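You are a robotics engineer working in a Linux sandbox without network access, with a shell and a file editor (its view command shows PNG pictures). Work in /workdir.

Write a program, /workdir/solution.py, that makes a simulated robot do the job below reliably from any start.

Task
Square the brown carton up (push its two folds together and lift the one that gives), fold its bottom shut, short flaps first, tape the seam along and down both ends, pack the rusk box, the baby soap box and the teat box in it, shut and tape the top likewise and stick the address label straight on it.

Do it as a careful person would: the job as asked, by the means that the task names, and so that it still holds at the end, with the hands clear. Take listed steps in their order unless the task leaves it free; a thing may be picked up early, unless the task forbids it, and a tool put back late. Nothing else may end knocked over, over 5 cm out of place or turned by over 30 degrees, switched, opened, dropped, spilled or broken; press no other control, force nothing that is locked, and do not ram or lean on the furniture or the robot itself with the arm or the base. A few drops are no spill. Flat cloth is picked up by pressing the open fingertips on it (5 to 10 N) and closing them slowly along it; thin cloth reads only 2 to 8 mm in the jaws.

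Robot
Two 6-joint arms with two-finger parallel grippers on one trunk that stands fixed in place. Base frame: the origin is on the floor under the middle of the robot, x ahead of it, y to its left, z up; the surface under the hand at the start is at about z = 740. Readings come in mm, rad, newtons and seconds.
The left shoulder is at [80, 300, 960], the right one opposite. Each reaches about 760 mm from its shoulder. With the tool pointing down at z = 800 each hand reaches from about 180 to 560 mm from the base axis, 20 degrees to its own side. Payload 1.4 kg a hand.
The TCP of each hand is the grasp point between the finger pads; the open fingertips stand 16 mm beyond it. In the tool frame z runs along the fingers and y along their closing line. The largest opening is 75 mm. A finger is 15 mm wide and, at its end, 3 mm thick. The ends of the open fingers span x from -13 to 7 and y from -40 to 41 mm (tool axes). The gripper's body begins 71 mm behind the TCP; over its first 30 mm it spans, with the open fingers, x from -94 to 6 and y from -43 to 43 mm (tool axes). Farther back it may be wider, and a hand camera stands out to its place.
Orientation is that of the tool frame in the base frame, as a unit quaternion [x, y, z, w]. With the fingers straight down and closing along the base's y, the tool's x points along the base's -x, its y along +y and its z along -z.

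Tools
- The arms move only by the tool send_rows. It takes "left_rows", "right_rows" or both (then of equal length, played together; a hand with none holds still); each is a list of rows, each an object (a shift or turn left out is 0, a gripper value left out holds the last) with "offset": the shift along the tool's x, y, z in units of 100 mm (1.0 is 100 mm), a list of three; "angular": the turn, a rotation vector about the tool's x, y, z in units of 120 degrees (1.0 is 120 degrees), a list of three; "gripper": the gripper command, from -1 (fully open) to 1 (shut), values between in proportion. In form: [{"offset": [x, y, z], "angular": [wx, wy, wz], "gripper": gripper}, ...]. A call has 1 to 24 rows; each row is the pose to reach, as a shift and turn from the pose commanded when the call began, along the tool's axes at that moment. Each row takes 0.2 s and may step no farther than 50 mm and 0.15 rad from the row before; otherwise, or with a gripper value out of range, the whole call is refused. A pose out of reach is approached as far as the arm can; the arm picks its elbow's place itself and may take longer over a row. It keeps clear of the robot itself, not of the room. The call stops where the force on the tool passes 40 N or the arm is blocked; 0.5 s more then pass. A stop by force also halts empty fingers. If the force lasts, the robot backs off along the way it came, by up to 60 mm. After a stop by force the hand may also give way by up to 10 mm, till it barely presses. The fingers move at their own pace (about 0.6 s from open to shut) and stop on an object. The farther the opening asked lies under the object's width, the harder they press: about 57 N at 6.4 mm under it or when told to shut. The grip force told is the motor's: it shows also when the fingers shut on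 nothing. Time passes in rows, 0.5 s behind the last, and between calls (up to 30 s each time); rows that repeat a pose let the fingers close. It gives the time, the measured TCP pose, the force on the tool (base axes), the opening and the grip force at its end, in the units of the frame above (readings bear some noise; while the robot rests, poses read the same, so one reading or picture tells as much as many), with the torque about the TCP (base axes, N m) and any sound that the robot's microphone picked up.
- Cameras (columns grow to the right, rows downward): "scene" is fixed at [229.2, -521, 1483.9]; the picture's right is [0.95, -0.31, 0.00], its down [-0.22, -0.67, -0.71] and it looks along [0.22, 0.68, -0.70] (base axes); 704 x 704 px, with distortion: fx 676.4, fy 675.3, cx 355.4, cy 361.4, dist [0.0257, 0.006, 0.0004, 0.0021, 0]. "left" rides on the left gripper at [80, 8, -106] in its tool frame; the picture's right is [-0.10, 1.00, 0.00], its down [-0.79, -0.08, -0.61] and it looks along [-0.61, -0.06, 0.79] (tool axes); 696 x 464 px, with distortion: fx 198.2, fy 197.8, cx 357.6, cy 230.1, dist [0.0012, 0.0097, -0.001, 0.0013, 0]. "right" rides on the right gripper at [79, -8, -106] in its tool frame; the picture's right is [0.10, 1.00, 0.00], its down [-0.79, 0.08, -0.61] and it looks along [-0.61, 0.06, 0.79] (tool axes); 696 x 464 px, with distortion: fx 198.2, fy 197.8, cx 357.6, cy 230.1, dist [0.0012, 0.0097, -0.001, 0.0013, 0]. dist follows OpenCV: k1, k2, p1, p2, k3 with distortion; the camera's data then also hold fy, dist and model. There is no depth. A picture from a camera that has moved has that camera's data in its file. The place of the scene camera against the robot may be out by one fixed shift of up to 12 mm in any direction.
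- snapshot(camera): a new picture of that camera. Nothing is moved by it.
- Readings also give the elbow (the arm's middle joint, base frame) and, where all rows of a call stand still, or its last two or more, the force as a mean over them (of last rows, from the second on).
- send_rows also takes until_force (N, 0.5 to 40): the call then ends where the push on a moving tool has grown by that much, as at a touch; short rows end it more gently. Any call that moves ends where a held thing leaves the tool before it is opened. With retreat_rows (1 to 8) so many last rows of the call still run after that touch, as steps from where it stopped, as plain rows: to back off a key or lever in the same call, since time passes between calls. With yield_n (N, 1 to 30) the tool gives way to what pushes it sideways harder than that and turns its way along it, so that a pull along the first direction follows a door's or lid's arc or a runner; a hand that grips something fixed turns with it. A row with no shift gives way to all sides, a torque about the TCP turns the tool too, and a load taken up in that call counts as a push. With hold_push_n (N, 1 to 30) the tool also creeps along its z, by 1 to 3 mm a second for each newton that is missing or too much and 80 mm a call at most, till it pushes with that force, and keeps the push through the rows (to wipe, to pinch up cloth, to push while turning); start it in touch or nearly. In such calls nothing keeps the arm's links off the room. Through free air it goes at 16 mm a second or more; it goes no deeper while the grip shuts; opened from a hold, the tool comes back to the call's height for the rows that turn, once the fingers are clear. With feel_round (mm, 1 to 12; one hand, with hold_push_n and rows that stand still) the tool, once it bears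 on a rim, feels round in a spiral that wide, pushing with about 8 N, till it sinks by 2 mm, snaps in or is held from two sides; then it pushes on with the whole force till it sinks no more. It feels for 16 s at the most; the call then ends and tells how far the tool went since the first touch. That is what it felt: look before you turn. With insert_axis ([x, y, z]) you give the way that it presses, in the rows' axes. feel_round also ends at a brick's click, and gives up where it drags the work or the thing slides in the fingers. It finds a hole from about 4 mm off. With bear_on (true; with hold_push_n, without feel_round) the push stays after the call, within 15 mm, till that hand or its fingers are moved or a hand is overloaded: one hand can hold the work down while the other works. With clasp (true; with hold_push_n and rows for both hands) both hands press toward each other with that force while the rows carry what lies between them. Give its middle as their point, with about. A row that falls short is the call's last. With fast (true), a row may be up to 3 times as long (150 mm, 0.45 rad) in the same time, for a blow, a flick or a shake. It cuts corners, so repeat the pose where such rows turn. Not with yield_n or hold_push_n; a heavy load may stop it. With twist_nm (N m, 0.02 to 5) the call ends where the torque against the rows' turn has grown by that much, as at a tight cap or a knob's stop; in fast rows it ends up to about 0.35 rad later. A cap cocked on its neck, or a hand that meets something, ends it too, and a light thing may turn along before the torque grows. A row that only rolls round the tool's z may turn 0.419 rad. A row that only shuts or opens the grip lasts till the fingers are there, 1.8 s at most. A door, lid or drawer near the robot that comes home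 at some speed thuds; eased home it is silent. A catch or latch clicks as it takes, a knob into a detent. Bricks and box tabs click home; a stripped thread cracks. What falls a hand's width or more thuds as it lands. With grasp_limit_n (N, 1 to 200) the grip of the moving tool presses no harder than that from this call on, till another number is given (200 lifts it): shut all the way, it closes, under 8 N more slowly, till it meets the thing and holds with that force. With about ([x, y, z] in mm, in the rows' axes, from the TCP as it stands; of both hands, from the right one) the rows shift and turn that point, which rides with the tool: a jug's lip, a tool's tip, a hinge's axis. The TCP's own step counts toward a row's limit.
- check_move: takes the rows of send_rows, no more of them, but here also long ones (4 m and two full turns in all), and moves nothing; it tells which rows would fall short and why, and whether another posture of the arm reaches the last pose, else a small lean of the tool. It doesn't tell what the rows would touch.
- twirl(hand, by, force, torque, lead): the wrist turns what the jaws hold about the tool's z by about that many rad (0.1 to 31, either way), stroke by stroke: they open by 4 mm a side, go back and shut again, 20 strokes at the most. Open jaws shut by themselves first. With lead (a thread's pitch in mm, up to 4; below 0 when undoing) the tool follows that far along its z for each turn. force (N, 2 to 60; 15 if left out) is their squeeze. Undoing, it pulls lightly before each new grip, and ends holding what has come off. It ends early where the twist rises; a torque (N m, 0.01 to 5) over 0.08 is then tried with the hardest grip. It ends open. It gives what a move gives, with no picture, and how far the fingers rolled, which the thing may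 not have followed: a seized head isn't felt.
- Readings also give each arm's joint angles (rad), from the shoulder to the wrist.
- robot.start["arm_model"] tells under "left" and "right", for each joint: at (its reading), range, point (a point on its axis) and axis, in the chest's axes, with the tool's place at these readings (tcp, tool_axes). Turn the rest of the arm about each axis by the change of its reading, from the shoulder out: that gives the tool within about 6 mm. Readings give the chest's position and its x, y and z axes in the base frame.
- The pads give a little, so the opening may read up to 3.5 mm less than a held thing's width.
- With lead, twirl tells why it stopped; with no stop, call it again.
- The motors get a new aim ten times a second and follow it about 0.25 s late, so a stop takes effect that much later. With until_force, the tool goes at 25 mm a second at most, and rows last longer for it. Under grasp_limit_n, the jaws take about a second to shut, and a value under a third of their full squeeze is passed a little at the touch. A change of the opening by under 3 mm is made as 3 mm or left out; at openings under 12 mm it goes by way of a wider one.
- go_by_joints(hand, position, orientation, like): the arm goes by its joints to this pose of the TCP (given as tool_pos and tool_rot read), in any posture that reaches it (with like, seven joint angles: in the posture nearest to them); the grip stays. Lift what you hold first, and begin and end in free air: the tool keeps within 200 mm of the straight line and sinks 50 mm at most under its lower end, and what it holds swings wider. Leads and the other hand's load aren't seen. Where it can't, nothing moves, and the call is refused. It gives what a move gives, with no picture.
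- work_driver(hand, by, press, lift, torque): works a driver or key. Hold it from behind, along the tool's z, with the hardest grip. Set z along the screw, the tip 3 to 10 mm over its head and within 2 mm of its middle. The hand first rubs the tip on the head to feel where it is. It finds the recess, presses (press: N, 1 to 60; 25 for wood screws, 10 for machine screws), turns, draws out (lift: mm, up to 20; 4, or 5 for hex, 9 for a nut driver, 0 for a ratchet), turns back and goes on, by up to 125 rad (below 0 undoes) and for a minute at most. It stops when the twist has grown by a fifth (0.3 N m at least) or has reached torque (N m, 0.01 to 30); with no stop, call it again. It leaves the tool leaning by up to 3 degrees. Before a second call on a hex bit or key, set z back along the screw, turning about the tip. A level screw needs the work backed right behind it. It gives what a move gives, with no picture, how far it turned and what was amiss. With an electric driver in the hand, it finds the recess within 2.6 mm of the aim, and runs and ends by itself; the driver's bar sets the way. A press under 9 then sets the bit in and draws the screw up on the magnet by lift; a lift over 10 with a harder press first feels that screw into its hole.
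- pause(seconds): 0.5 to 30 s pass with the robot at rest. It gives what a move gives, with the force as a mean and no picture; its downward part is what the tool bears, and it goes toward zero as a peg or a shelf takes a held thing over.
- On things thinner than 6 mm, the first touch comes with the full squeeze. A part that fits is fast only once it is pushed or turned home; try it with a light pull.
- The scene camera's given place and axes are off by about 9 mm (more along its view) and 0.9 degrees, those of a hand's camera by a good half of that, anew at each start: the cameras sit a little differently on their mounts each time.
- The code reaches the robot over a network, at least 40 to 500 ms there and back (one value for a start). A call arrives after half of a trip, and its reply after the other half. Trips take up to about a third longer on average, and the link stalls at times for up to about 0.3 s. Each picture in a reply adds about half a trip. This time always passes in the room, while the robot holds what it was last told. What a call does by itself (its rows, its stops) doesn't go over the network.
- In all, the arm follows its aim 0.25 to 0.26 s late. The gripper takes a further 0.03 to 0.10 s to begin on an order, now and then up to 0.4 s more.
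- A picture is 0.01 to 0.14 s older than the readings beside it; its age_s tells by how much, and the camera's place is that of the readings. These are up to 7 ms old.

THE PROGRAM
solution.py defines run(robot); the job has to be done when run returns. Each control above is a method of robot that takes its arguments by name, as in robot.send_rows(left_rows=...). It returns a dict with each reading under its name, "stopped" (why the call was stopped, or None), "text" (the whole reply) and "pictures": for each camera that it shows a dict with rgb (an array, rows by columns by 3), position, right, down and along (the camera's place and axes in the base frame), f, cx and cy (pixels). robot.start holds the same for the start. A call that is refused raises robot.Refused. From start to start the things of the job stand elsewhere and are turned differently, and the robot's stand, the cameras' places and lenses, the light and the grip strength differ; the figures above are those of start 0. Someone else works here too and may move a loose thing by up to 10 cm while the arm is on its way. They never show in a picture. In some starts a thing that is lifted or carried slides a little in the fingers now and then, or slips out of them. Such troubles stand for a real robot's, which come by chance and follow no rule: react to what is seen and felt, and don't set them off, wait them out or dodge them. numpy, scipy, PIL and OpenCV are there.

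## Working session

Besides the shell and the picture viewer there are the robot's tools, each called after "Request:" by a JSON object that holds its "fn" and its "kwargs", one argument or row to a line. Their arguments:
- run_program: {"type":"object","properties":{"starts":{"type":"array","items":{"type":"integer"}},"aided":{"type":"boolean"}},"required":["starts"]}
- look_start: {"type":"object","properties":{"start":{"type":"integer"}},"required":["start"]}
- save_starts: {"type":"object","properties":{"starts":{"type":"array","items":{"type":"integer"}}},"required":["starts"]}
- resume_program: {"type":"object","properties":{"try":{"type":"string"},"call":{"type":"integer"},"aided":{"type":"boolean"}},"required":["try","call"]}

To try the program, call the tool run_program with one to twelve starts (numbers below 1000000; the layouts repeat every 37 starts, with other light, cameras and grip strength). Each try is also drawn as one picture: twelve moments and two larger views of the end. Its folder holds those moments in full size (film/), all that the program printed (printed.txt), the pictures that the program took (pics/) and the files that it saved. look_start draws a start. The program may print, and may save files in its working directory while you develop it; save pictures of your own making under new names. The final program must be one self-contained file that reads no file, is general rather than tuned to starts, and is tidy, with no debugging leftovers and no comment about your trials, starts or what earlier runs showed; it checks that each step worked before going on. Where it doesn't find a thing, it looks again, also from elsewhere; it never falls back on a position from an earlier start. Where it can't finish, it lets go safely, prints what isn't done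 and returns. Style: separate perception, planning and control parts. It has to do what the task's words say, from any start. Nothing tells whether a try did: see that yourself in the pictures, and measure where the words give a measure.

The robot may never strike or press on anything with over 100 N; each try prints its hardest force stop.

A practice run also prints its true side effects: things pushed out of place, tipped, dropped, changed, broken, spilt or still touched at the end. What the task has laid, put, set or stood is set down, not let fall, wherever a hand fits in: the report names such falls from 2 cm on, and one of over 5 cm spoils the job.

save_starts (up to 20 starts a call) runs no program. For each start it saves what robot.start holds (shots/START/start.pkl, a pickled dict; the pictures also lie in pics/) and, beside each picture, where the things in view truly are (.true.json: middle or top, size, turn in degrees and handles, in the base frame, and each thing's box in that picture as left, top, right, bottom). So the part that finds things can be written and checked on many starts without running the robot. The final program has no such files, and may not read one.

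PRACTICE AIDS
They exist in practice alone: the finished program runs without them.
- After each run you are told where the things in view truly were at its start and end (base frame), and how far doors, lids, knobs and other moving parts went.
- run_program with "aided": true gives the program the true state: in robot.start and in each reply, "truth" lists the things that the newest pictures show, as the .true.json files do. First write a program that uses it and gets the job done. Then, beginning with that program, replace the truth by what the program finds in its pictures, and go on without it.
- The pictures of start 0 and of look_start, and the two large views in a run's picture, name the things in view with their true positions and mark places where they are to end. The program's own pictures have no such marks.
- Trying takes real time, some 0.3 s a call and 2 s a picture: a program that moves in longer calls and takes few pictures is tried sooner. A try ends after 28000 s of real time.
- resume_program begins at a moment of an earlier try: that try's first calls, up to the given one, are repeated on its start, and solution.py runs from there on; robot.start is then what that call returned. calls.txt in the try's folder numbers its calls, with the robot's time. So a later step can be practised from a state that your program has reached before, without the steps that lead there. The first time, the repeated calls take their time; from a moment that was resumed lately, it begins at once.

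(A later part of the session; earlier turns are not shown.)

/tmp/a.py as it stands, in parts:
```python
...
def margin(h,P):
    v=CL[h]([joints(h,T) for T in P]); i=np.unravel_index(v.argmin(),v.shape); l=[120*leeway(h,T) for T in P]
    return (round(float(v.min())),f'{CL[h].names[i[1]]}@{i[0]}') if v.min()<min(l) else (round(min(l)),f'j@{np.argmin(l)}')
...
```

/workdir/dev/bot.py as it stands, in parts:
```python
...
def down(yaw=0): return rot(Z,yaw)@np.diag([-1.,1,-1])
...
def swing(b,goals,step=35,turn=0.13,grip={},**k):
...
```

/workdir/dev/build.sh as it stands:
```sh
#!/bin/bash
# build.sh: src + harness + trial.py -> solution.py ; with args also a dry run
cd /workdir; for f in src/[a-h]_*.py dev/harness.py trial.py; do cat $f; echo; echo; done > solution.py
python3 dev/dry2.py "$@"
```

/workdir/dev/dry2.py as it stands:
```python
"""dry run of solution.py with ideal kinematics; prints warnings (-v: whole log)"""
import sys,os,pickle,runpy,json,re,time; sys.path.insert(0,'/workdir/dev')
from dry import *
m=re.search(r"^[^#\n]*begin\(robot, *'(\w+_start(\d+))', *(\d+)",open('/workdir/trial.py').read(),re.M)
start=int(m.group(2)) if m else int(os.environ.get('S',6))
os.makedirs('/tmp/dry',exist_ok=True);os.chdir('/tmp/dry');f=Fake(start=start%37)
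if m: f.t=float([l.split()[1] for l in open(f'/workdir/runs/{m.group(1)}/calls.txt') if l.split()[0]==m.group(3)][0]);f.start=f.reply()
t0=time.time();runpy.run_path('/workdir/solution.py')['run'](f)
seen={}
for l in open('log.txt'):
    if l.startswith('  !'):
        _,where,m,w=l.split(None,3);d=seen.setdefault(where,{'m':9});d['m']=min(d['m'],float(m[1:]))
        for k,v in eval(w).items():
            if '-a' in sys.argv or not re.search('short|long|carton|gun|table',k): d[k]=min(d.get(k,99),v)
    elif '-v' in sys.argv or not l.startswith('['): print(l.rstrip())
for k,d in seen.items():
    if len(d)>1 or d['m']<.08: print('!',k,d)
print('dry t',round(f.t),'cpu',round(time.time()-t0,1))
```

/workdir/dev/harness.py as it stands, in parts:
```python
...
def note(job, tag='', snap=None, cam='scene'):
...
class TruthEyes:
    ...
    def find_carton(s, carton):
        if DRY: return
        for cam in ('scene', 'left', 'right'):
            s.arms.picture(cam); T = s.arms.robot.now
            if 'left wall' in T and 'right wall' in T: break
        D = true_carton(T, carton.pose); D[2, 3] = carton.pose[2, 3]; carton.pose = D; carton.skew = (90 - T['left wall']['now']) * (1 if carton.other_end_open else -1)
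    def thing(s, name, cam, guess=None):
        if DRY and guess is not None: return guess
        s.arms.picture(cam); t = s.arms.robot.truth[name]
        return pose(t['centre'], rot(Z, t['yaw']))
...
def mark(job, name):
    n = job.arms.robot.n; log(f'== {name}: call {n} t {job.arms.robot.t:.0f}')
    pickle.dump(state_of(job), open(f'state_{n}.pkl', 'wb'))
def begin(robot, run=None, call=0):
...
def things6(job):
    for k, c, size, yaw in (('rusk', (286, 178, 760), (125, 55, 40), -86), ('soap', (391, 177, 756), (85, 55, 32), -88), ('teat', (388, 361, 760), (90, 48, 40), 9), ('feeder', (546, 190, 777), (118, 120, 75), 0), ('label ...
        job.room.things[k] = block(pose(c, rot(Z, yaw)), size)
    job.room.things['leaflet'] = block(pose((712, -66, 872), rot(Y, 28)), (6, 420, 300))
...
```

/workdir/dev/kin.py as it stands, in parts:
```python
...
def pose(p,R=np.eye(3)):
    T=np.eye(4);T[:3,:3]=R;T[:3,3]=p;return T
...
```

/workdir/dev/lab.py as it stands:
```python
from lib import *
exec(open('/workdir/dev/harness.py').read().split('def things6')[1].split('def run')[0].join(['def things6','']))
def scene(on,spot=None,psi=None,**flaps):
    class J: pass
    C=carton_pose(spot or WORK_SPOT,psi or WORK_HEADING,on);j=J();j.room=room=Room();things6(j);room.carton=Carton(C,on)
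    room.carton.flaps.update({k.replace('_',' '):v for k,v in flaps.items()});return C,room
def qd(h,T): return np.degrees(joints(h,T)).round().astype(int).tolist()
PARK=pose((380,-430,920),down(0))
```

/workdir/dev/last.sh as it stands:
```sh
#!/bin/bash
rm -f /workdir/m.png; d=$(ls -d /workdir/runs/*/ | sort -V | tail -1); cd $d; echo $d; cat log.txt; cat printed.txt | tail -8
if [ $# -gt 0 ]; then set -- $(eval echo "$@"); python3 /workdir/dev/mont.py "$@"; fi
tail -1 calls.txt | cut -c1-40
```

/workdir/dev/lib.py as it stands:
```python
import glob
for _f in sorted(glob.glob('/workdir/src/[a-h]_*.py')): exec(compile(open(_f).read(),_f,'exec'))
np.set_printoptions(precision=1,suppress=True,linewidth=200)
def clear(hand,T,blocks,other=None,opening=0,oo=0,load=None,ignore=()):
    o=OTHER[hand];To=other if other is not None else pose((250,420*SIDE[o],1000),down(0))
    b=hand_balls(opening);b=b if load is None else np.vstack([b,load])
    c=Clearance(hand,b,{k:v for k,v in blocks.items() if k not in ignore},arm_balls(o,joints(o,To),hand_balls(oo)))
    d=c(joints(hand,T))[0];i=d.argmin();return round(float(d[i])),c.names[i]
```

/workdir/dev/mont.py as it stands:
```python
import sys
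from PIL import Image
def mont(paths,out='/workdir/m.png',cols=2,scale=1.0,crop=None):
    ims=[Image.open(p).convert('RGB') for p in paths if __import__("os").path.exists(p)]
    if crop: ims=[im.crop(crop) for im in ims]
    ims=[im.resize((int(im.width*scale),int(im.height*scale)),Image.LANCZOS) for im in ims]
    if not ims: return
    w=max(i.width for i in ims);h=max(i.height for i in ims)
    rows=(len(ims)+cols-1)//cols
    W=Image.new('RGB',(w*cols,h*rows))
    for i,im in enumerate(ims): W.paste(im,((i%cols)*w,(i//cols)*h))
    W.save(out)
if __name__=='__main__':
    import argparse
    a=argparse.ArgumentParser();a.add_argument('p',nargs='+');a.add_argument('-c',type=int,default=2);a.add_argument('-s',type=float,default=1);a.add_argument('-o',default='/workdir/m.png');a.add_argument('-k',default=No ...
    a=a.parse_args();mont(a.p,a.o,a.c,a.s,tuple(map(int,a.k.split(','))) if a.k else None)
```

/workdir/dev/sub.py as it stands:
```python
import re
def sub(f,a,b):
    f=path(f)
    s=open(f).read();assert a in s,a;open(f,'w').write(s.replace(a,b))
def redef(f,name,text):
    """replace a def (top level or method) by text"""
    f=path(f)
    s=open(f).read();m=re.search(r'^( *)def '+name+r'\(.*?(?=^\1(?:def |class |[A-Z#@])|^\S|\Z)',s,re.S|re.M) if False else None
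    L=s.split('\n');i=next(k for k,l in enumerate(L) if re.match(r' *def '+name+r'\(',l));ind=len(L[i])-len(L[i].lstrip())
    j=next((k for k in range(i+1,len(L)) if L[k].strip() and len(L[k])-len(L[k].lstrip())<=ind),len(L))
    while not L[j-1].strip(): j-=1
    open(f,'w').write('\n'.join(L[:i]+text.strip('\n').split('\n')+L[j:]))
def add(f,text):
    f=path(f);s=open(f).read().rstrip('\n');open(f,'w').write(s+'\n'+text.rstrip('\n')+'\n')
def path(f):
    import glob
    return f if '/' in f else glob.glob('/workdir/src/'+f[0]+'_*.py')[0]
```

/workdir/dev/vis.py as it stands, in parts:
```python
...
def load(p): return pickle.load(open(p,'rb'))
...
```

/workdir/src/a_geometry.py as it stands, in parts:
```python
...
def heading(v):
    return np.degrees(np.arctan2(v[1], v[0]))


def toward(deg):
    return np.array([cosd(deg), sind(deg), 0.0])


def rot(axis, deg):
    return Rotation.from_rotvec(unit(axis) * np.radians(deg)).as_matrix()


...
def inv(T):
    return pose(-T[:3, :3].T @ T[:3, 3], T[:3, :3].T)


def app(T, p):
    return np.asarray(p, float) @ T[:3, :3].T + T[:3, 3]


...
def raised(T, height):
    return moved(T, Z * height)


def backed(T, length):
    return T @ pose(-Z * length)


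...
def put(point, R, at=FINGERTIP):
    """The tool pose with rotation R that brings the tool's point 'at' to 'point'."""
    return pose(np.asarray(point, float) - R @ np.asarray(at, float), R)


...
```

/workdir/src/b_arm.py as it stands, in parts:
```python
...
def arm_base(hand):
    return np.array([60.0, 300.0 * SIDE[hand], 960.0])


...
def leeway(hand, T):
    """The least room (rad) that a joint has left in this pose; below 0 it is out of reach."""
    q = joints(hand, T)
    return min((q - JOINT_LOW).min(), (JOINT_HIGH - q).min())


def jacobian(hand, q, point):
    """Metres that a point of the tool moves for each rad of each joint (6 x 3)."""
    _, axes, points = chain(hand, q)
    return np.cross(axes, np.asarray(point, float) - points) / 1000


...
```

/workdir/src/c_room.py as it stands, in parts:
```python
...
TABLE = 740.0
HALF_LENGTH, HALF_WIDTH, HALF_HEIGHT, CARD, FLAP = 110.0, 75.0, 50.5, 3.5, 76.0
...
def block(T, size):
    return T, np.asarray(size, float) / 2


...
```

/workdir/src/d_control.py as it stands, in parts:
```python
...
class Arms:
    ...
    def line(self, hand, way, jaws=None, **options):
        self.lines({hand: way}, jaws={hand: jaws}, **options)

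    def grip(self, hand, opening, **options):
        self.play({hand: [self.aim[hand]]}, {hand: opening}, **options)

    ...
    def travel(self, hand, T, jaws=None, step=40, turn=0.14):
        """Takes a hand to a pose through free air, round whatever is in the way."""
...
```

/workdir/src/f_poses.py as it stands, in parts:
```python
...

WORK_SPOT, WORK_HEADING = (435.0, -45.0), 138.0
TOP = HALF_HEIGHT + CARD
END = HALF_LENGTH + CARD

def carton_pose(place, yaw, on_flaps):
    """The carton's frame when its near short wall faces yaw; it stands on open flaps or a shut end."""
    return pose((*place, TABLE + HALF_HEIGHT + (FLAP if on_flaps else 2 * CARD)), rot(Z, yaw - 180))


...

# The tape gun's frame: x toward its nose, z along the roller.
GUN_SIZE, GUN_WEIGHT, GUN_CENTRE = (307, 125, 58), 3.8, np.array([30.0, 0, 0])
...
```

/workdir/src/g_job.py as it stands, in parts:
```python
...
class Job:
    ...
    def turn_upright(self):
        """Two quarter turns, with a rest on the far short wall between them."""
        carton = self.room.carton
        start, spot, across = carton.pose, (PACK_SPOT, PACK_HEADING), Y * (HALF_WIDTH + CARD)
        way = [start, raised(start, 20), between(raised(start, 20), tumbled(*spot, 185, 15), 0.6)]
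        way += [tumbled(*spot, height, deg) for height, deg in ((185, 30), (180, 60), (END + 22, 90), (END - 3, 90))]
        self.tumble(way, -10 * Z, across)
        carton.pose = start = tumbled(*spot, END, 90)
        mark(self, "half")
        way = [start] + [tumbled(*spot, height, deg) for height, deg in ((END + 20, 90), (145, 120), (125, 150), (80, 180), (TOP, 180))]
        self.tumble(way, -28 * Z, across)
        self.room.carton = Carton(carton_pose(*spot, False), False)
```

Request:
{"fn": "resume_program", "kwargs": {
  "try": "059_start6",
  "call": 192,
  "aided": true
}}

```text
start 6: the program ran to its end; ended at 442 s after 28 calls; force stops 0; side effects: none; picture: runs/067_start6/film.png
truly, at the start (base frame, mm): brown carton middle [386.0, -45.0, 742.0], turned -90.0 degrees; rusk box middle [286.0, 178.0, 760.0], turned -86.0 degrees; brown carton inside top [341.0, -45.0, 818.0], turned -90.0 degrees; baby soap box middle [391.0, 177.0, 756.0], turned -88.0 degrees; teat box middle [388.0, 361.0, 760.0], turned -171.0 degrees; address label middle [520.0, 190.0, 815.0], turned -90.0 degrees; brown carton left bottom flap middle [301.0, -10.0, 748.0], turned to 0.0 degrees (shut 90.0, open 0.0); brown carton front bottom flap middle [297.0, -45.0, 742.0], turned to 0.0 degrees (shut 90.0, open 0.0); brown carton left wall middle [386.0, -10.0, 748.0], turned to 2.0 degrees (shut 90.0, open 0.0); brown carton back bottom flap middle [297.0, -195.0, 751.0], turned to 0.0 degrees (shut 90.0, open 0.0); brown carton back wall middle [386.0, -195.0, 751.0], turned to 178.0 degrees (shut 90.0, open 0.0); brown carton left top flap middle [471.0, -10.0, 748.0], turned to 0.0 degrees (shut 90.0, open 0.0); brown carton right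 bottom flap middle [301.0, -230.0, 744.0], turned to -0.0 degrees (shut 90.0, open 0.0); brown carton front top flap middle [475.0, -45.0, 742.0], turned to 0.0 degrees (shut 90.0, open 0.0); brown carton right wall middle [386.0, -230.0, 744.0], turned to 2.0 degrees (shut 90.0, open 0.0); label feeder middle [546.0, 190.0, 777.0], turned -90.0 degrees
truly, at the end (base frame, mm): brown carton middle [372.0, -118.0, 792.0], turned -174.0 degrees; rusk box middle [286.0, 178.0, 760.0], turned -86.0 degrees; brown carton inside top [363.0, -42.0, 748.0], turned -174.0 degrees; baby soap box middle [391.0, 177.0, 756.0], turned -88.0 degrees; teat box middle [388.0, 361.0, 760.0], turned -171.0 degrees; address label middle [520.0, 190.0, 815.0], turned -90.0 degrees; brown carton back wall middle [356.0, 34.0, 793.0], turned to 89.8 degrees (shut 90.0, open 0.0); brown carton front top flap middle [372.0, -118.0, 881.0], turned to 1.0 degrees (shut 90.0, open 0.0); brown carton back top flap middle [356.0, 34.0, 881.0], turned to -0.2 degrees (shut 90.0, open 0.0); brown carton back bottom flap middle [360.0, -4.0, 742.0], turned to 89.9 degrees (shut 90.0, open 0.0); brown carton front bottom flap middle [368.0, -80.0, 742.0], turned to 90.1 degrees (shut 90.0, open 0.0); brown carton left bottom flap middle [437.0, -33.0, 746.0], turned to 89.8 degrees (shut 90.0, open 0.0); brown carton right bottom flap middle [291.0, -50.0, 746.0], turned to 89.8 degrees (shut 90.0, open 0.0); brown carton left wall middle [475.0, -29.0, 792.0], turned to 90.2 degrees (shut 90.0, open 0.0); brown carton left top flap middle [474.0, -30.0, 877.0], turned to 1.0 degrees (shut 90.0, open 0.0); brown carton right wall middle [253.0, -54.0, 792.0], turned to 90.2 degrees (shut 90.0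, open 0.0)
truly, parts that move: brown carton left bottom flap turns from 90 (shut) to 0 (open) degrees: 0 at the start, -9.3 to 160.4 on the way, 89.8 at the end; brown carton front bottom flap turns from 90 (shut) to 0 (open) degrees: 0 at the start, -1.2 to 90.3 on the way, 90.1 at the end; brown carton left wall turns from 90 (shut) to 0 (open) degrees: 2 at the start, 2 to 135 on the way, 90.2 at the end; brown carton back bottom flap turns from 90 (shut) to 0 (open) degrees: 0 at the start, -36.4 to 90.3 on the way, 89.9 at the end; brown carton back wall turns from 90 (shut) to 0 (open) degrees: 178 at the start, 45 to 178 on the way, 89.8 at the end; brown carton left top flap turns from 90 (shut) to 0 (open) degrees: 0 at the start, 0 to 7.4 on the way, 1 at the end; brown carton right bottom flap turns from 90 (shut) to 0 (open) degrees: -0 at the start, -0 to 102 on the way, 89.8 at the end; brown carton front top flap turns from 90 (shut) to 0 (open) degrees: 0 at the start, -0.9 to 1.8 on the way, 1 at the end
```

```bash
cd /workdir; dev/last.sh | sed 's/[a-z][a-z]=90 //g' | cut -c1-170
```

```text
/workdir/runs/067_start6/
left 27.778114318847656 [ 1.3 -8.4 -5.3]
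right 32.867901919543584 [ 9.6  0.1 -2.8]
[397] clasp -5 Le[19,10,-7]F[-5,-5,1] Re[-3,-20,-13]F[5,6,0] d[0,0,0] 0.0deg t90
     left wall[-112,0,0] right wall[113,1,0] back wall[0,77,0] brown carton[1,-77,0]
[398] clasp -5 Le[22,12,-7]F[-5,-6,1] Re[-3,-23,-13]F[7,7,-1] d[2,1,0] 0.0deg t90
     left wall[-110,1,0] right wall[113,2,0] back wall[1,78,0] brown carton[3,-76,0]
[400] clasp -5 Le[22,13,-11]F[-6,-4,4] Re[-4,-24,-18]F[1,7,2] d[1,1,14] 0.0deg t90
     left wall[-110,-1,-6] right wall[113,2,-6] back wall[0,77,-4] brown carton[2,-76,-6]
[402] clasp -6 Le[6,16,-14]F[-2,-7,2] Re[3,-20,-14]F[2,9,-1] d[-43,-34,40] 25.0deg t90
     left wall[-111,-1,-4] right wall[113,-1,-2] back wall[0,76,-1] brown carton[1,-78,-4]
[405] clasp -6 Le[-6,19,-18]F[0,-7,3] Re[9,-17,-10]F[-2,9,1] d[-71,-55,57] 40.0deg t90
     left wall[-109,2,-5] right wall[114,-5,5] back wall[4,76,0] brown carton[0,-78,-2]
[407] clasp -5 Le[-6,17,-12]F[1,-10,0] Re[6,-16,-13]F[-2,8,3] d[-69,-53,52] 37.0deg t92
     left wall[-109,4,-4] right wall[115,-6,11] back wall[6,76,4] brown carton[0,-77,2]
[409] clasp -5 Le[-7,14,-10]F[2,-9,1] Re[1,-16,-13]F[-1,8,3] d[-69,-51,6] -3.0deg t94
     left wall[-108,8,-1] right wall[114,-7,13] back wall[8,77,5] brown carton[-2,-77,6]
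[410] clasp -5 Le[-10,12,-2]F[2,-9,-2] Re[-3,-18,-10]F[-1,10,0] d[-70,-54,-12] -47.0deg t91
     left wall[-116,0,3] right wall[108,-3,3] back wall[-4,75,3] brown carton[-4,-79,3]
== half: call 207 t 414
left 21.047794342041016 [ 7.7 -5.2 -3.7]
right 22.679716860800827 [ 4.5  8.5 -2.7]
[427] clasp -5 Le[4,16,-14]F[1,-7,-1] Re[7,-5,-5]F[-3,0,3] d[0,0,4] 89.0deg t90
     left wall[-113,1,4] right wall[111,0,4] back wall[-1,77,5] brown carton[-1,-77,3]
[428] clasp -6 Le[7,20,-15]F[-1,-8,0] Re[9,-7,-5]F[-2,5,1] d[0,0,7] 89.0deg t90
     left wall[-112,0,7] right wall[111,0,7] back wall[-1,78,9] brown carton[-1,-77,5]
[430] clasp -6 Le[7,22,-17]F[-3,-6,2] Re[10,-8,-8]F[-4,3,4] d[-16,0,7] 11.0deg t90
     left wall[-109,0,8] right wall[115,0,6] back wall[3,78,9] brown carton[3,-76,5]
[432] clasp -5 Le[2,23,-20]F[-2,-8,2] Re[7,-9,-12]F[-2,3,5] d[-26,1,9] 1.0deg t91
     left wall[-111,1,11] right wall[112,0,9] back wall[1,77,12] brown carton[1,-76,8]
[434] clasp -5 Le[-2,19,-15]F[-1,-9,2] Re[1,-10,-13]F[0,8,2] d[-4,-1,6] 1.0deg t92
     left wall[-114,2,12] right wall[111,-3,7] back wall[1,76,12] brown carton[-2,-78,7]
[436] clasp -4 Le[-5,16,-13]F[0,-8,2] Re[-3,-10,-11]F[0,8,2] d[42,-1,4] 2.0deg t93
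     left wall[-116,4,12] right wall[108,-6,5] back wall[-1,75,13] brown carton[-6,-78,5]
[438] clasp -4 Le[-5,15,-7]F[0,-11,-2] Re[-5,-11,-7]F[0,10,-1] d[60,0,4] 2.0deg t91
     left wall[-116,3,1] right wall[108,-4,1] back wall[-3,76,2] brown carton[-6,-77,0]
== upright: call 219 t 441
[441] up d[4,0,-6] 1.0deg t90
220 441.3 s snapshot
```

```bash
cd /workdir; python3 - <<'E'
import sys; sys.path.insert(0,'/workdir/dev')
from sub import *
sub('f','TOP = HALF_HEIGHT + CARD\n','TOP = HALF_HEIGHT + CARD / 2\n')
sub('f','TABLE + HALF_HEIGHT + (FLAP if on_flaps else 2 * CARD))','TABLE + (HALF_HEIGHT + FLAP if on_flaps else TOP))')
sub('g','(80, 180), (TOP, 180))]','(78, 180), (TOP - 1, 180))]')
sub('f','# The tape gun\'s frame','''GOODS = {"rusk box": (125, 55, 40), "baby soap box": (85, 55, 32), "teat box": (90, 48, 40)}
FLOOR = 2 * CARD + 0.5 - TOP


def box_grip(size):
    """The hand on a box, behind its middle, so that the box comes to lie clear of the near flap's swing."""
    return pose((-16, 0, size[2] / 2 - 9), down(0))


# The tape gun\'s frame''')
add('g','''
    def pick(self, name):
        arms, size = self.arms, GOODS[name]
        box = self.eyes.thing(name, LEFT, self.room.things[name][0])
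        T = max((box @ pose((0, 0, 0), rot(Z, turn)) @ box_grip(size) for turn in (0, 180)),
                key=lambda T: arms.margin(LEFT, [T, raised(T, 80)], 75, ignore=(name, "table")))
        arms.travel(LEFT, raised(T, 80), jaws=75)
        arms.line(LEFT, T, step=14)
        arms.grip(LEFT, 0, grasp_limit_n=10)
        del self.room.things[name]
        corners = np.array([(x, y, -1) for x in (-1, 0, 1) for y in (-1, 1)]) * size / 2
        arms.load[LEFT] = np.c_[app(inv(box_grip(size)), corners), np.zeros(6)]
        arms.line(LEFT, raised(T, 80), step=14)
        note(self, "pinched " + name)

    def stow(self, name, across, base, tilt):
        """Sets the held box down in the carton; the tilt keeps the fingers off the wall."""
        arms, size, C = self.arms, GOODS[name], self.room.carton.pose
        box = C @ pose((21, across, base + size[2] / 2 + 2))
        T = box @ pose((0, 0, 0), rot(X, tilt)) @ box_grip(size)
        entry = C @ pose((21, across / 3, base + size[2] / 2)) @ box_grip(size)
        arms.travel(LEFT, raised(entry, HALF_HEIGHT + FLAP + 22 - base))
        arms.line(LEFT, [raised(entry, 95), raised(T, 55)], step=15)
        arms.line(LEFT, T, step=8)
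        note(self, "down", name.split()[0], "left")
        arms.grip(LEFT, size[1] + 8)
        arms.load[LEFT] = np.zeros((0, 4))
        self.room.things[name] = block(box, size)
        arms.line(LEFT, backed(T, 35), step=10)
        arms.line(LEFT, raised(entry, 70), jaws=0, step=15)

    def pack(self):
        """The first box is slid against a long wall, the second lies beside it and the third on the second."""
        arms, C = self.arms, self.room.carton.pose
        first, second, third = GOODS
        self.pick(first)
        self.stow(first, -14, FLOOR, 0)
        pusher = [C @ put((12, y, FLOOR + z), down(0)) for y, z in ((26, 65), (26, 22), (-15, 22), (-5, 60))]
        arms.line(LEFT, pusher, step=8)
        self.room.things[first] = block(C @ pose((21, -47, FLOOR + 20)), GOODS[first])
        note(self, "slid", "slid", "left")
        for name, across, base, tilt in ((second, 25, FLOOR, 5), (third, 22, FLOOR + GOODS[second][2], 0)):
            arms.line(LEFT, C @ put((5, 0, HALF_HEIGHT + FLAP + 25), down(0)))
            self.pick(name)
            self.stow(name, across, base, tilt)
        arms.line(LEFT, C @ put((5, 0, HALF_HEIGHT + FLAP + 25), down(0)), grasp_limit_n=200)
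        note(self, "packed", "packed", "left")
''')
H='/workdir/dev/harness.py'
sub(H,"(('rusk', (","(('rusk box', ("); sub(H,"('soap', (","('baby soap box', ("); sub(H,"('teat', (","('teat box', (")
E
cat > trial.py <<'E'
def trial(robot):
    job = begin(robot, '067_start6', 219); arms = job.arms
    for k in ('rusk', 'soap', 'teat'): del job.room.things[k]
    g = job.room.things['gun']; things6(job); job.room.things['gun'] = g
    job.room.carton.pose[2, 3] = TABLE + TOP
    job.eyes.find_carton(job.room.carton)
    job.pack(); mark(job, 'packed')
E
dev/build.sh
```

```text
Traceback (most recent call last):
  File "/workdir/solution.py", line 1018, in run
  File "/workdir/solution.py", line 1031, in trial
  File "/workdir/solution.py", line 893, in pack
  File "/workdir/solution.py", line 878, in stow
  File "/workdir/solution.py", line 424, in travel
<run_path>.Trouble: out of the left arm's reach

dry t 450 cpu 0.3
```

```bash
cd /workdir; cat > /tmp/a.py <<'E'
import sys; sys.path.insert(0,'/workdir/dev')
from lab import *
for p in ((369,-47),(350,-25),(369,20),(300,180),(490,360),(490,180)):
  for z in (850,900,940,975): print(p,z,[f"{leeway(LEFT,pose((*p,z),rot(np.cross(toward(heading(np.subtract(p,(60,300)))),Z),t)@down(5))):.2f}" for t in (0,6,12,18)],qd(LEFT,pose((*p,z),down(5))))
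E
python3 /tmp/a.py
```

```text
(369, -47) 850 ['0.26', '0.48', '0.67', '0.86'] [44, 57, 51, 73, 90, 49]
(369, -47) 900 ['0.05', '0.30', '0.50', '0.69'] [44, 58, 37, 85, 90, 49]
(369, -47) 940 ['-0.28', '0.11', '0.34', '0.54'] [44, 65, 11, 104, 90, 49]
(369, -47) 975 ['-0.50', '-0.16', '0.18', '0.39'] [44, 62, 2, 116, 90, 49]
(350, -25) 850 ['0.39', '0.58', '0.75', '0.92'] [44, 48, 67, 65, 90, 49]
(350, -25) 900 ['0.21', '0.40', '0.58', '0.75'] [44, 46, 58, 76, 90, 49]
(350, -25) 940 ['0.04', '0.24', '0.43', '0.60'] [44, 47, 47, 86, 90, 49]
(350, -25) 975 ['-0.18', '0.08', '0.28', '0.46'] [44, 53, 29, 98, 90, 49]
(369, 20) 850 ['0.45', '0.62', '0.78', '0.95'] [38, 44, 74, 62, 90, 43]
(369, 20) 900 ['0.27', '0.44', '0.61', '0.77'] [38, 42, 66, 73, 90, 43]
(369, 20) 940 ['0.11', '0.29', '0.46', '0.62'] [38, 42, 56, 82, 90, 43]
(369, 20) 975 ['-0.06', '0.14', '0.32', '0.48'] [38, 44, 44, 92, 90, 43]
(300, 180) 850 ['0.72', '0.84', '0.78', '0.67'] [22, 15, 119, 47, 90, 27]
(300, 180) 900 ['0.53', '0.63', '0.74', '0.81'] [22, 10, 112, 58, 90, 27]
(300, 180) 940 ['0.37', '0.47', '0.58', '0.68'] [22, 8, 105, 67, 90, 27]
(300, 180) 975 ['0.23', '0.33', '0.44', '0.54'] [22, 8, 98, 75, 90, 27]
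(490, 360) 850 ['0.33', '0.52', '0.70', '0.88'] [-8, 52, 59, 69, 90, -3]
(490, 360) 900 ['0.14', '0.35', '0.53', '0.70'] [-8, 51, 49, 80, 90, -3]
(490, 360) 940 ['-0.06', '0.18', '0.37', '0.55'] [-8, 55, 34, 92, 90, -3]
(490, 360) 975 ['-0.39', '-0.01', '0.22', '0.41'] [-8, 61, 9, 110, 90, -3]
(490, 180) 850 ['0.29', '0.49', '0.68', '0.86'] [14, 55, 53, 72, 90, 19]
(490, 180) 900 ['0.08', '0.31', '0.50', '0.68'] [14, 55, 41, 83, 90, 19]
(490, 180) 940 ['-0.24', '0.13', '0.34', '0.53'] [14, 65, 13, 102, 90, 19]
(490, 180) 975 ['-0.46', '-0.09', '0.18', '0.39'] [14, 61, 4, 114, 90, 19]
```

```bash
cd /workdir; python3 - <<'E'
import sys; sys.path.insert(0,'/workdir/dev')
from sub import *
sub('b','def jacobian(','''def eased(hand, T):
    """The pose, with the fingers tipped away from the shoulder as far as the arm's reach asks."""
    across = np.cross(T[:3, 3] - arm_base(hand), Z)
    tipped = [pose(T[:3, 3], rot(across, deg) @ T[:3, :3]) for deg in range(0, 45, 2)]
    return next((E for E in tipped if leeway(hand, E) > 0.15), T)


def jacobian(''')
sub('g','''        arms.travel(LEFT, raised(entry, HALF_HEIGHT + FLAP + 22 - base))
        arms.line(LEFT, [raised(entry, 95), raised(T, 55)], step=15)
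''','''        arms.travel(LEFT, eased(LEFT, raised(entry, HALF_HEIGHT + FLAP + 25 - base)))
        arms.line(LEFT, [eased(LEFT, raised(entry, 65 - base)), eased(LEFT, raised(T, 55))], step=15)
''')
s=open(path('g')).read().replace("C @ put((5, 0, HALF_HEIGHT + FLAP + 25), down(0))","way_out").replace("        first, second, third = GOODS\n","        way_out = [eased(LEFT, C @ put((5, 0, z), down(0))) for z in (70, HALF_HEIGHT + FLAP + 25)]\n        first, second, third = GOODS\n")
open(path('g'),'w').write(s)
E
dev/build.sh
```

```text
== packed: call 258 t 521
! stow:887 {'m': 0.32, 'l:other arm': 7, 'l:baby soap box': 0}
! stow:889 {'m': 0.46, 'l:other arm': 7, 'l:baby soap box': 0}
! stow:892 {'m': 0.36, 'l:rusk box': 4, 'l:other arm': 2, 'l:baby soap box': 3, 'l:teat box': 4}
! pack:903 {'m': 0.32, 'l:rusk box': -19, 'l:other arm': 6}
dry t 521 cpu 1.3
```

```bash
cd /workdir; python3 - <<'E'
import sys; sys.path.insert(0,'/workdir/dev')
from sub import *
sub('f','WORK_SPOT, WORK_HEADING =','PARKED = {LEFT: pose((330, 330, 960), down(0)), RIGHT: pose((380, -380, 930), down(0))}\nWORK_SPOT, WORK_HEADING =')
sub('g',"        self.pick(first)\n","        arms.travel(RIGHT, PARKED[RIGHT])\n        self.pick(first)\n")
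E
dev/build.sh
```

```text
== packed: call 259 t 523
! stow:888 {'m': 0.32, 'l:baby soap box': 0}
! stow:890 {'m': 0.46, 'l:baby soap box': 0}
! stow:893 {'m': 0.36, 'l:rusk box': 4, 'l:baby soap box': 3, 'l:teat box': 4}
! pack:905 {'m': 0.32, 'l:rusk box': -19}
dry t 523 cpu 1.1
```

Request:
{"fn": "resume_program", "kwargs": {
  "try": "067_start6",
  "call": 219,
  "aided": true
}}

```text
start 6: the program ran to its end; ended at 539 s after 44 calls; force stops 0; side effects: none; picture: runs/068_start6/film.png
truly, at the start (base frame, mm): brown carton middle [386.0, -45.0, 742.0], turned -90.0 degrees; rusk box middle [286.0, 178.0, 760.0], turned -86.0 degrees; brown carton inside top [341.0, -45.0, 818.0], turned -90.0 degrees; baby soap box middle [391.0, 177.0, 756.0], turned -88.0 degrees; teat box middle [388.0, 361.0, 760.0], turned -171.0 degrees; address label middle [520.0, 190.0, 815.0], turned -90.0 degrees; brown carton left bottom flap middle [301.0, -10.0, 748.0], turned to 0.0 degrees (shut 90.0, open 0.0); brown carton front bottom flap middle [297.0, -45.0, 742.0], turned to 0.0 degrees (shut 90.0, open 0.0); brown carton left wall middle [386.0, -10.0, 748.0], turned to 2.0 degrees (shut 90.0, open 0.0); brown carton back bottom flap middle [297.0, -195.0, 751.0], turned to 0.0 degrees (shut 90.0, open 0.0); brown carton back wall middle [386.0, -195.0, 751.0], turned to 178.0 degrees (shut 90.0, open 0.0); brown carton left top flap middle [471.0, -10.0, 748.0], turned to 0.0 degrees (shut 90.0, open 0.0); brown carton right bottom flap middle [301.0, -230.0, 744.0], turned to -0.0 degrees (shut 90.0, open 0.0); brown carton front top flap middle [475.0, -45.0, 742.0], turned to 0.0 degrees (shut 90.0, open 0.0); brown carton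 right wall middle [386.0, -230.0, 744.0], turned to 2.0 degrees (shut 90.0, open 0.0); label feeder middle [546.0, 190.0, 777.0], turned -90.0 degrees
truly, at the end (base frame, mm): brown carton middle [376.0, -120.0, 792.0], turned -176.0 degrees; rusk box middle [399.0, -72.0, 767.0], turned 5.0 degrees; baby soap box middle [384.0, 6.0, 773.0], turned 5.0 degrees; teat box middle [384.0, -31.0, 805.0], turned -175.0 degrees; address label middle [520.0, 190.0, 815.0], turned -90.0 degrees; brown carton back top flap middle [365.0, 34.0, 881.0], turned to -1.3 degrees (shut 90.0, open 0.0); brown carton front top flap middle [376.0, -119.0, 881.0], turned to 1.2 degrees (shut 90.0, open 0.0); brown carton left top flap middle [481.0, -35.0, 877.0], turned to 0.9 degrees (shut 90.0, open 0.0); brown carton right top flap middle [259.0, -52.0, 877.0], turned to 0.4 degrees (shut 90.0, open 0.0); brown carton back wall middle [365.0, 33.0, 792.0], turned to 89.8 degrees (shut 90.0, open 0.0); blue tape gun middle [398.0, -439.0, 769.0], turned -96.0 degrees; brown carton left wall middle [482.0, -35.0, 792.0], turned to 90.2 degrees (shut 90.0, open 0.0); brown carton right wall middle [259.0, -52.0, 792.0], turned to 90.2 degrees (shut 90.0, open 0.0); brown carton back bottom flap middle [368.0, -5.0, 742.0], turned to 90.0 degrees (shut 90.0, open 0.0); brown carton front bottom flap middle [373.0, -82.0, 742.0], turned to 90.0 degrees (shut 90.0, open 0.0); brown carton left bottom flap middle [444.0, -38.0, 745.0], turned to 89.7 degrees (shut 90.0, open 0.0)
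truly, parts that move: brown carton left bottom flap turns from 90 (shut) to 0 (open) degrees: 0 at the start, 0 to 89.9 on the way, 89.7 at the end; brown carton front bottom flap turns from 90 (shut) to 0 (open) degrees: 0 at the start, 0 to 90.2 on the way, 90 at the end; brown carton left wall turns from 90 (shut) to 0 (open) degrees: 2 at the start, 2 to 90.2 on the way, 90.2 at the end; brown carton back bottom flap turns from 90 (shut) to 0 (open) degrees: 0 at the start, 0 to 90 on the way, 90 at the end; brown carton back wall turns from 90 (shut) to 0 (open) degrees: 178 at the start, 89.8 to 178 on the way, 89.8 at the end; brown carton left top flap turns from 90 (shut) to 0 (open) degrees: 0 at the start, 0 to 1 on the way, 0.9 at the end; brown carton right bottom flap turns from 90 (shut) to 0 (open) degrees: -0 at the start, -0 to 89.9 on the way, 89.7 at the end; brown carton front top flap turns from 90 (shut) to 0 (open) degrees: 0 at the start, 0 to 1.8 on the way, 1.2 at the end
```

```bash
cd /workdir; dev/last.sh rusk.png slid.png baby.png packed.png -c 2 -s 0.8 | sed 's/[a-z][a-z]=90 //g' | cut -c1-170
```

```text
/workdir/runs/068_start6/
[456] pinched rusk box w54.5 w0.0 d[0,0,0] 0.0deg t90
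[465] down Le[1,-3,3]F[0,0,-3] d[0,0,0] 1.0deg t90
[476] slid Le[0,-1,-3]F[1,0,4] d[-1,-19,0] -6.0deg t90
[491] pinched baby soap box w54.8 w0.0 d[-1,-19,0] -6.0deg t90
[501] down Le[-3,-2,22]F[-2,0,-26] bt=-8 d[6,-8,0] -2.0deg t90
[521] pinched teat box w47.3 w0.0 d[5,-4,0] -1.0deg t90
[530] down Le[-1,-2,10]F[-1,-1,-11] d[6,-3,0] -1.0deg t90
[539] packed d[6,-3,0] -2.0deg t90
== packed: call 263 t 539
263 539.0 s snapshot
```

View /workdir/m.png

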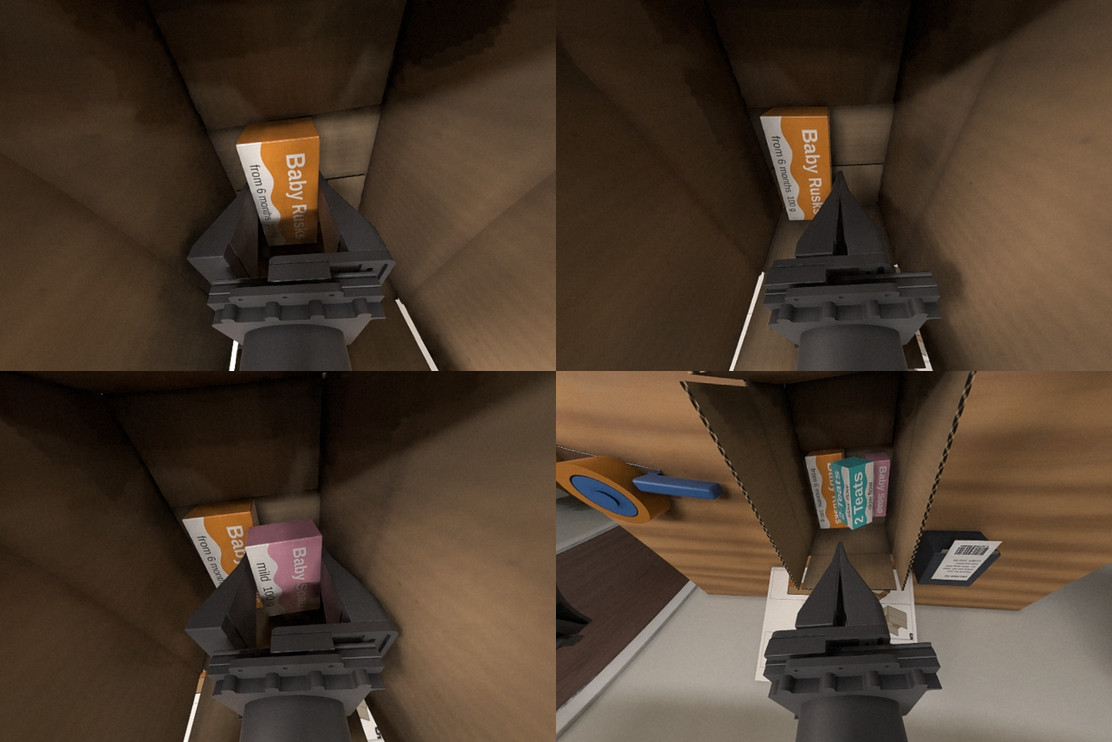

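```bash
cd /workdir; ls; wc -l src/* dev/*.py; cat dev/build.sh; cat trial.py
```

```text
dev
m.png
m1.png
m2.png
pics
runs
shots
solution.py
src
start0
trial.py
  116 src/a_geometry.py
  108 src/b_arm.py
  120 src/c_room.py
  119 src/d_control.py
  156 src/f_poses.py
  284 src/g_job.py
  184 dev/bot.py
   41 dev/dry.py
   18 dev/dry2.py
  117 dev/harness.py
   72 dev/kin.py
    8 dev/lab.py
    8 dev/lib.py
   16 dev/mont.py
   75 dev/steps.py
   17 dev/sub.py
   29 dev/vis.py
   49 dev/world.py
 1537 total
#!/bin/bash
# build.sh: src + harness + trial.py -> solution.py ; with args also a dry run
cd /workdir; for f in src/[a-h]_*.py dev/harness.py trial.py; do cat $f; echo; echo; done > solution.py
python3 dev/dry2.py "$@"
def trial(robot):
    job = begin(robot, '067_start6', 219); arms = job.arms
    for k in ('rusk', 'soap', 'teat'): del job.room.things[k]
    g = job.room.things['gun']; things6(job); job.room.things['gun'] = g
    job.room.carton.pose[2, 3] = TABLE + TOP
    job.eyes.find_carton(job.room.carton)
    job.pack(); mark(job, 'packed')
```

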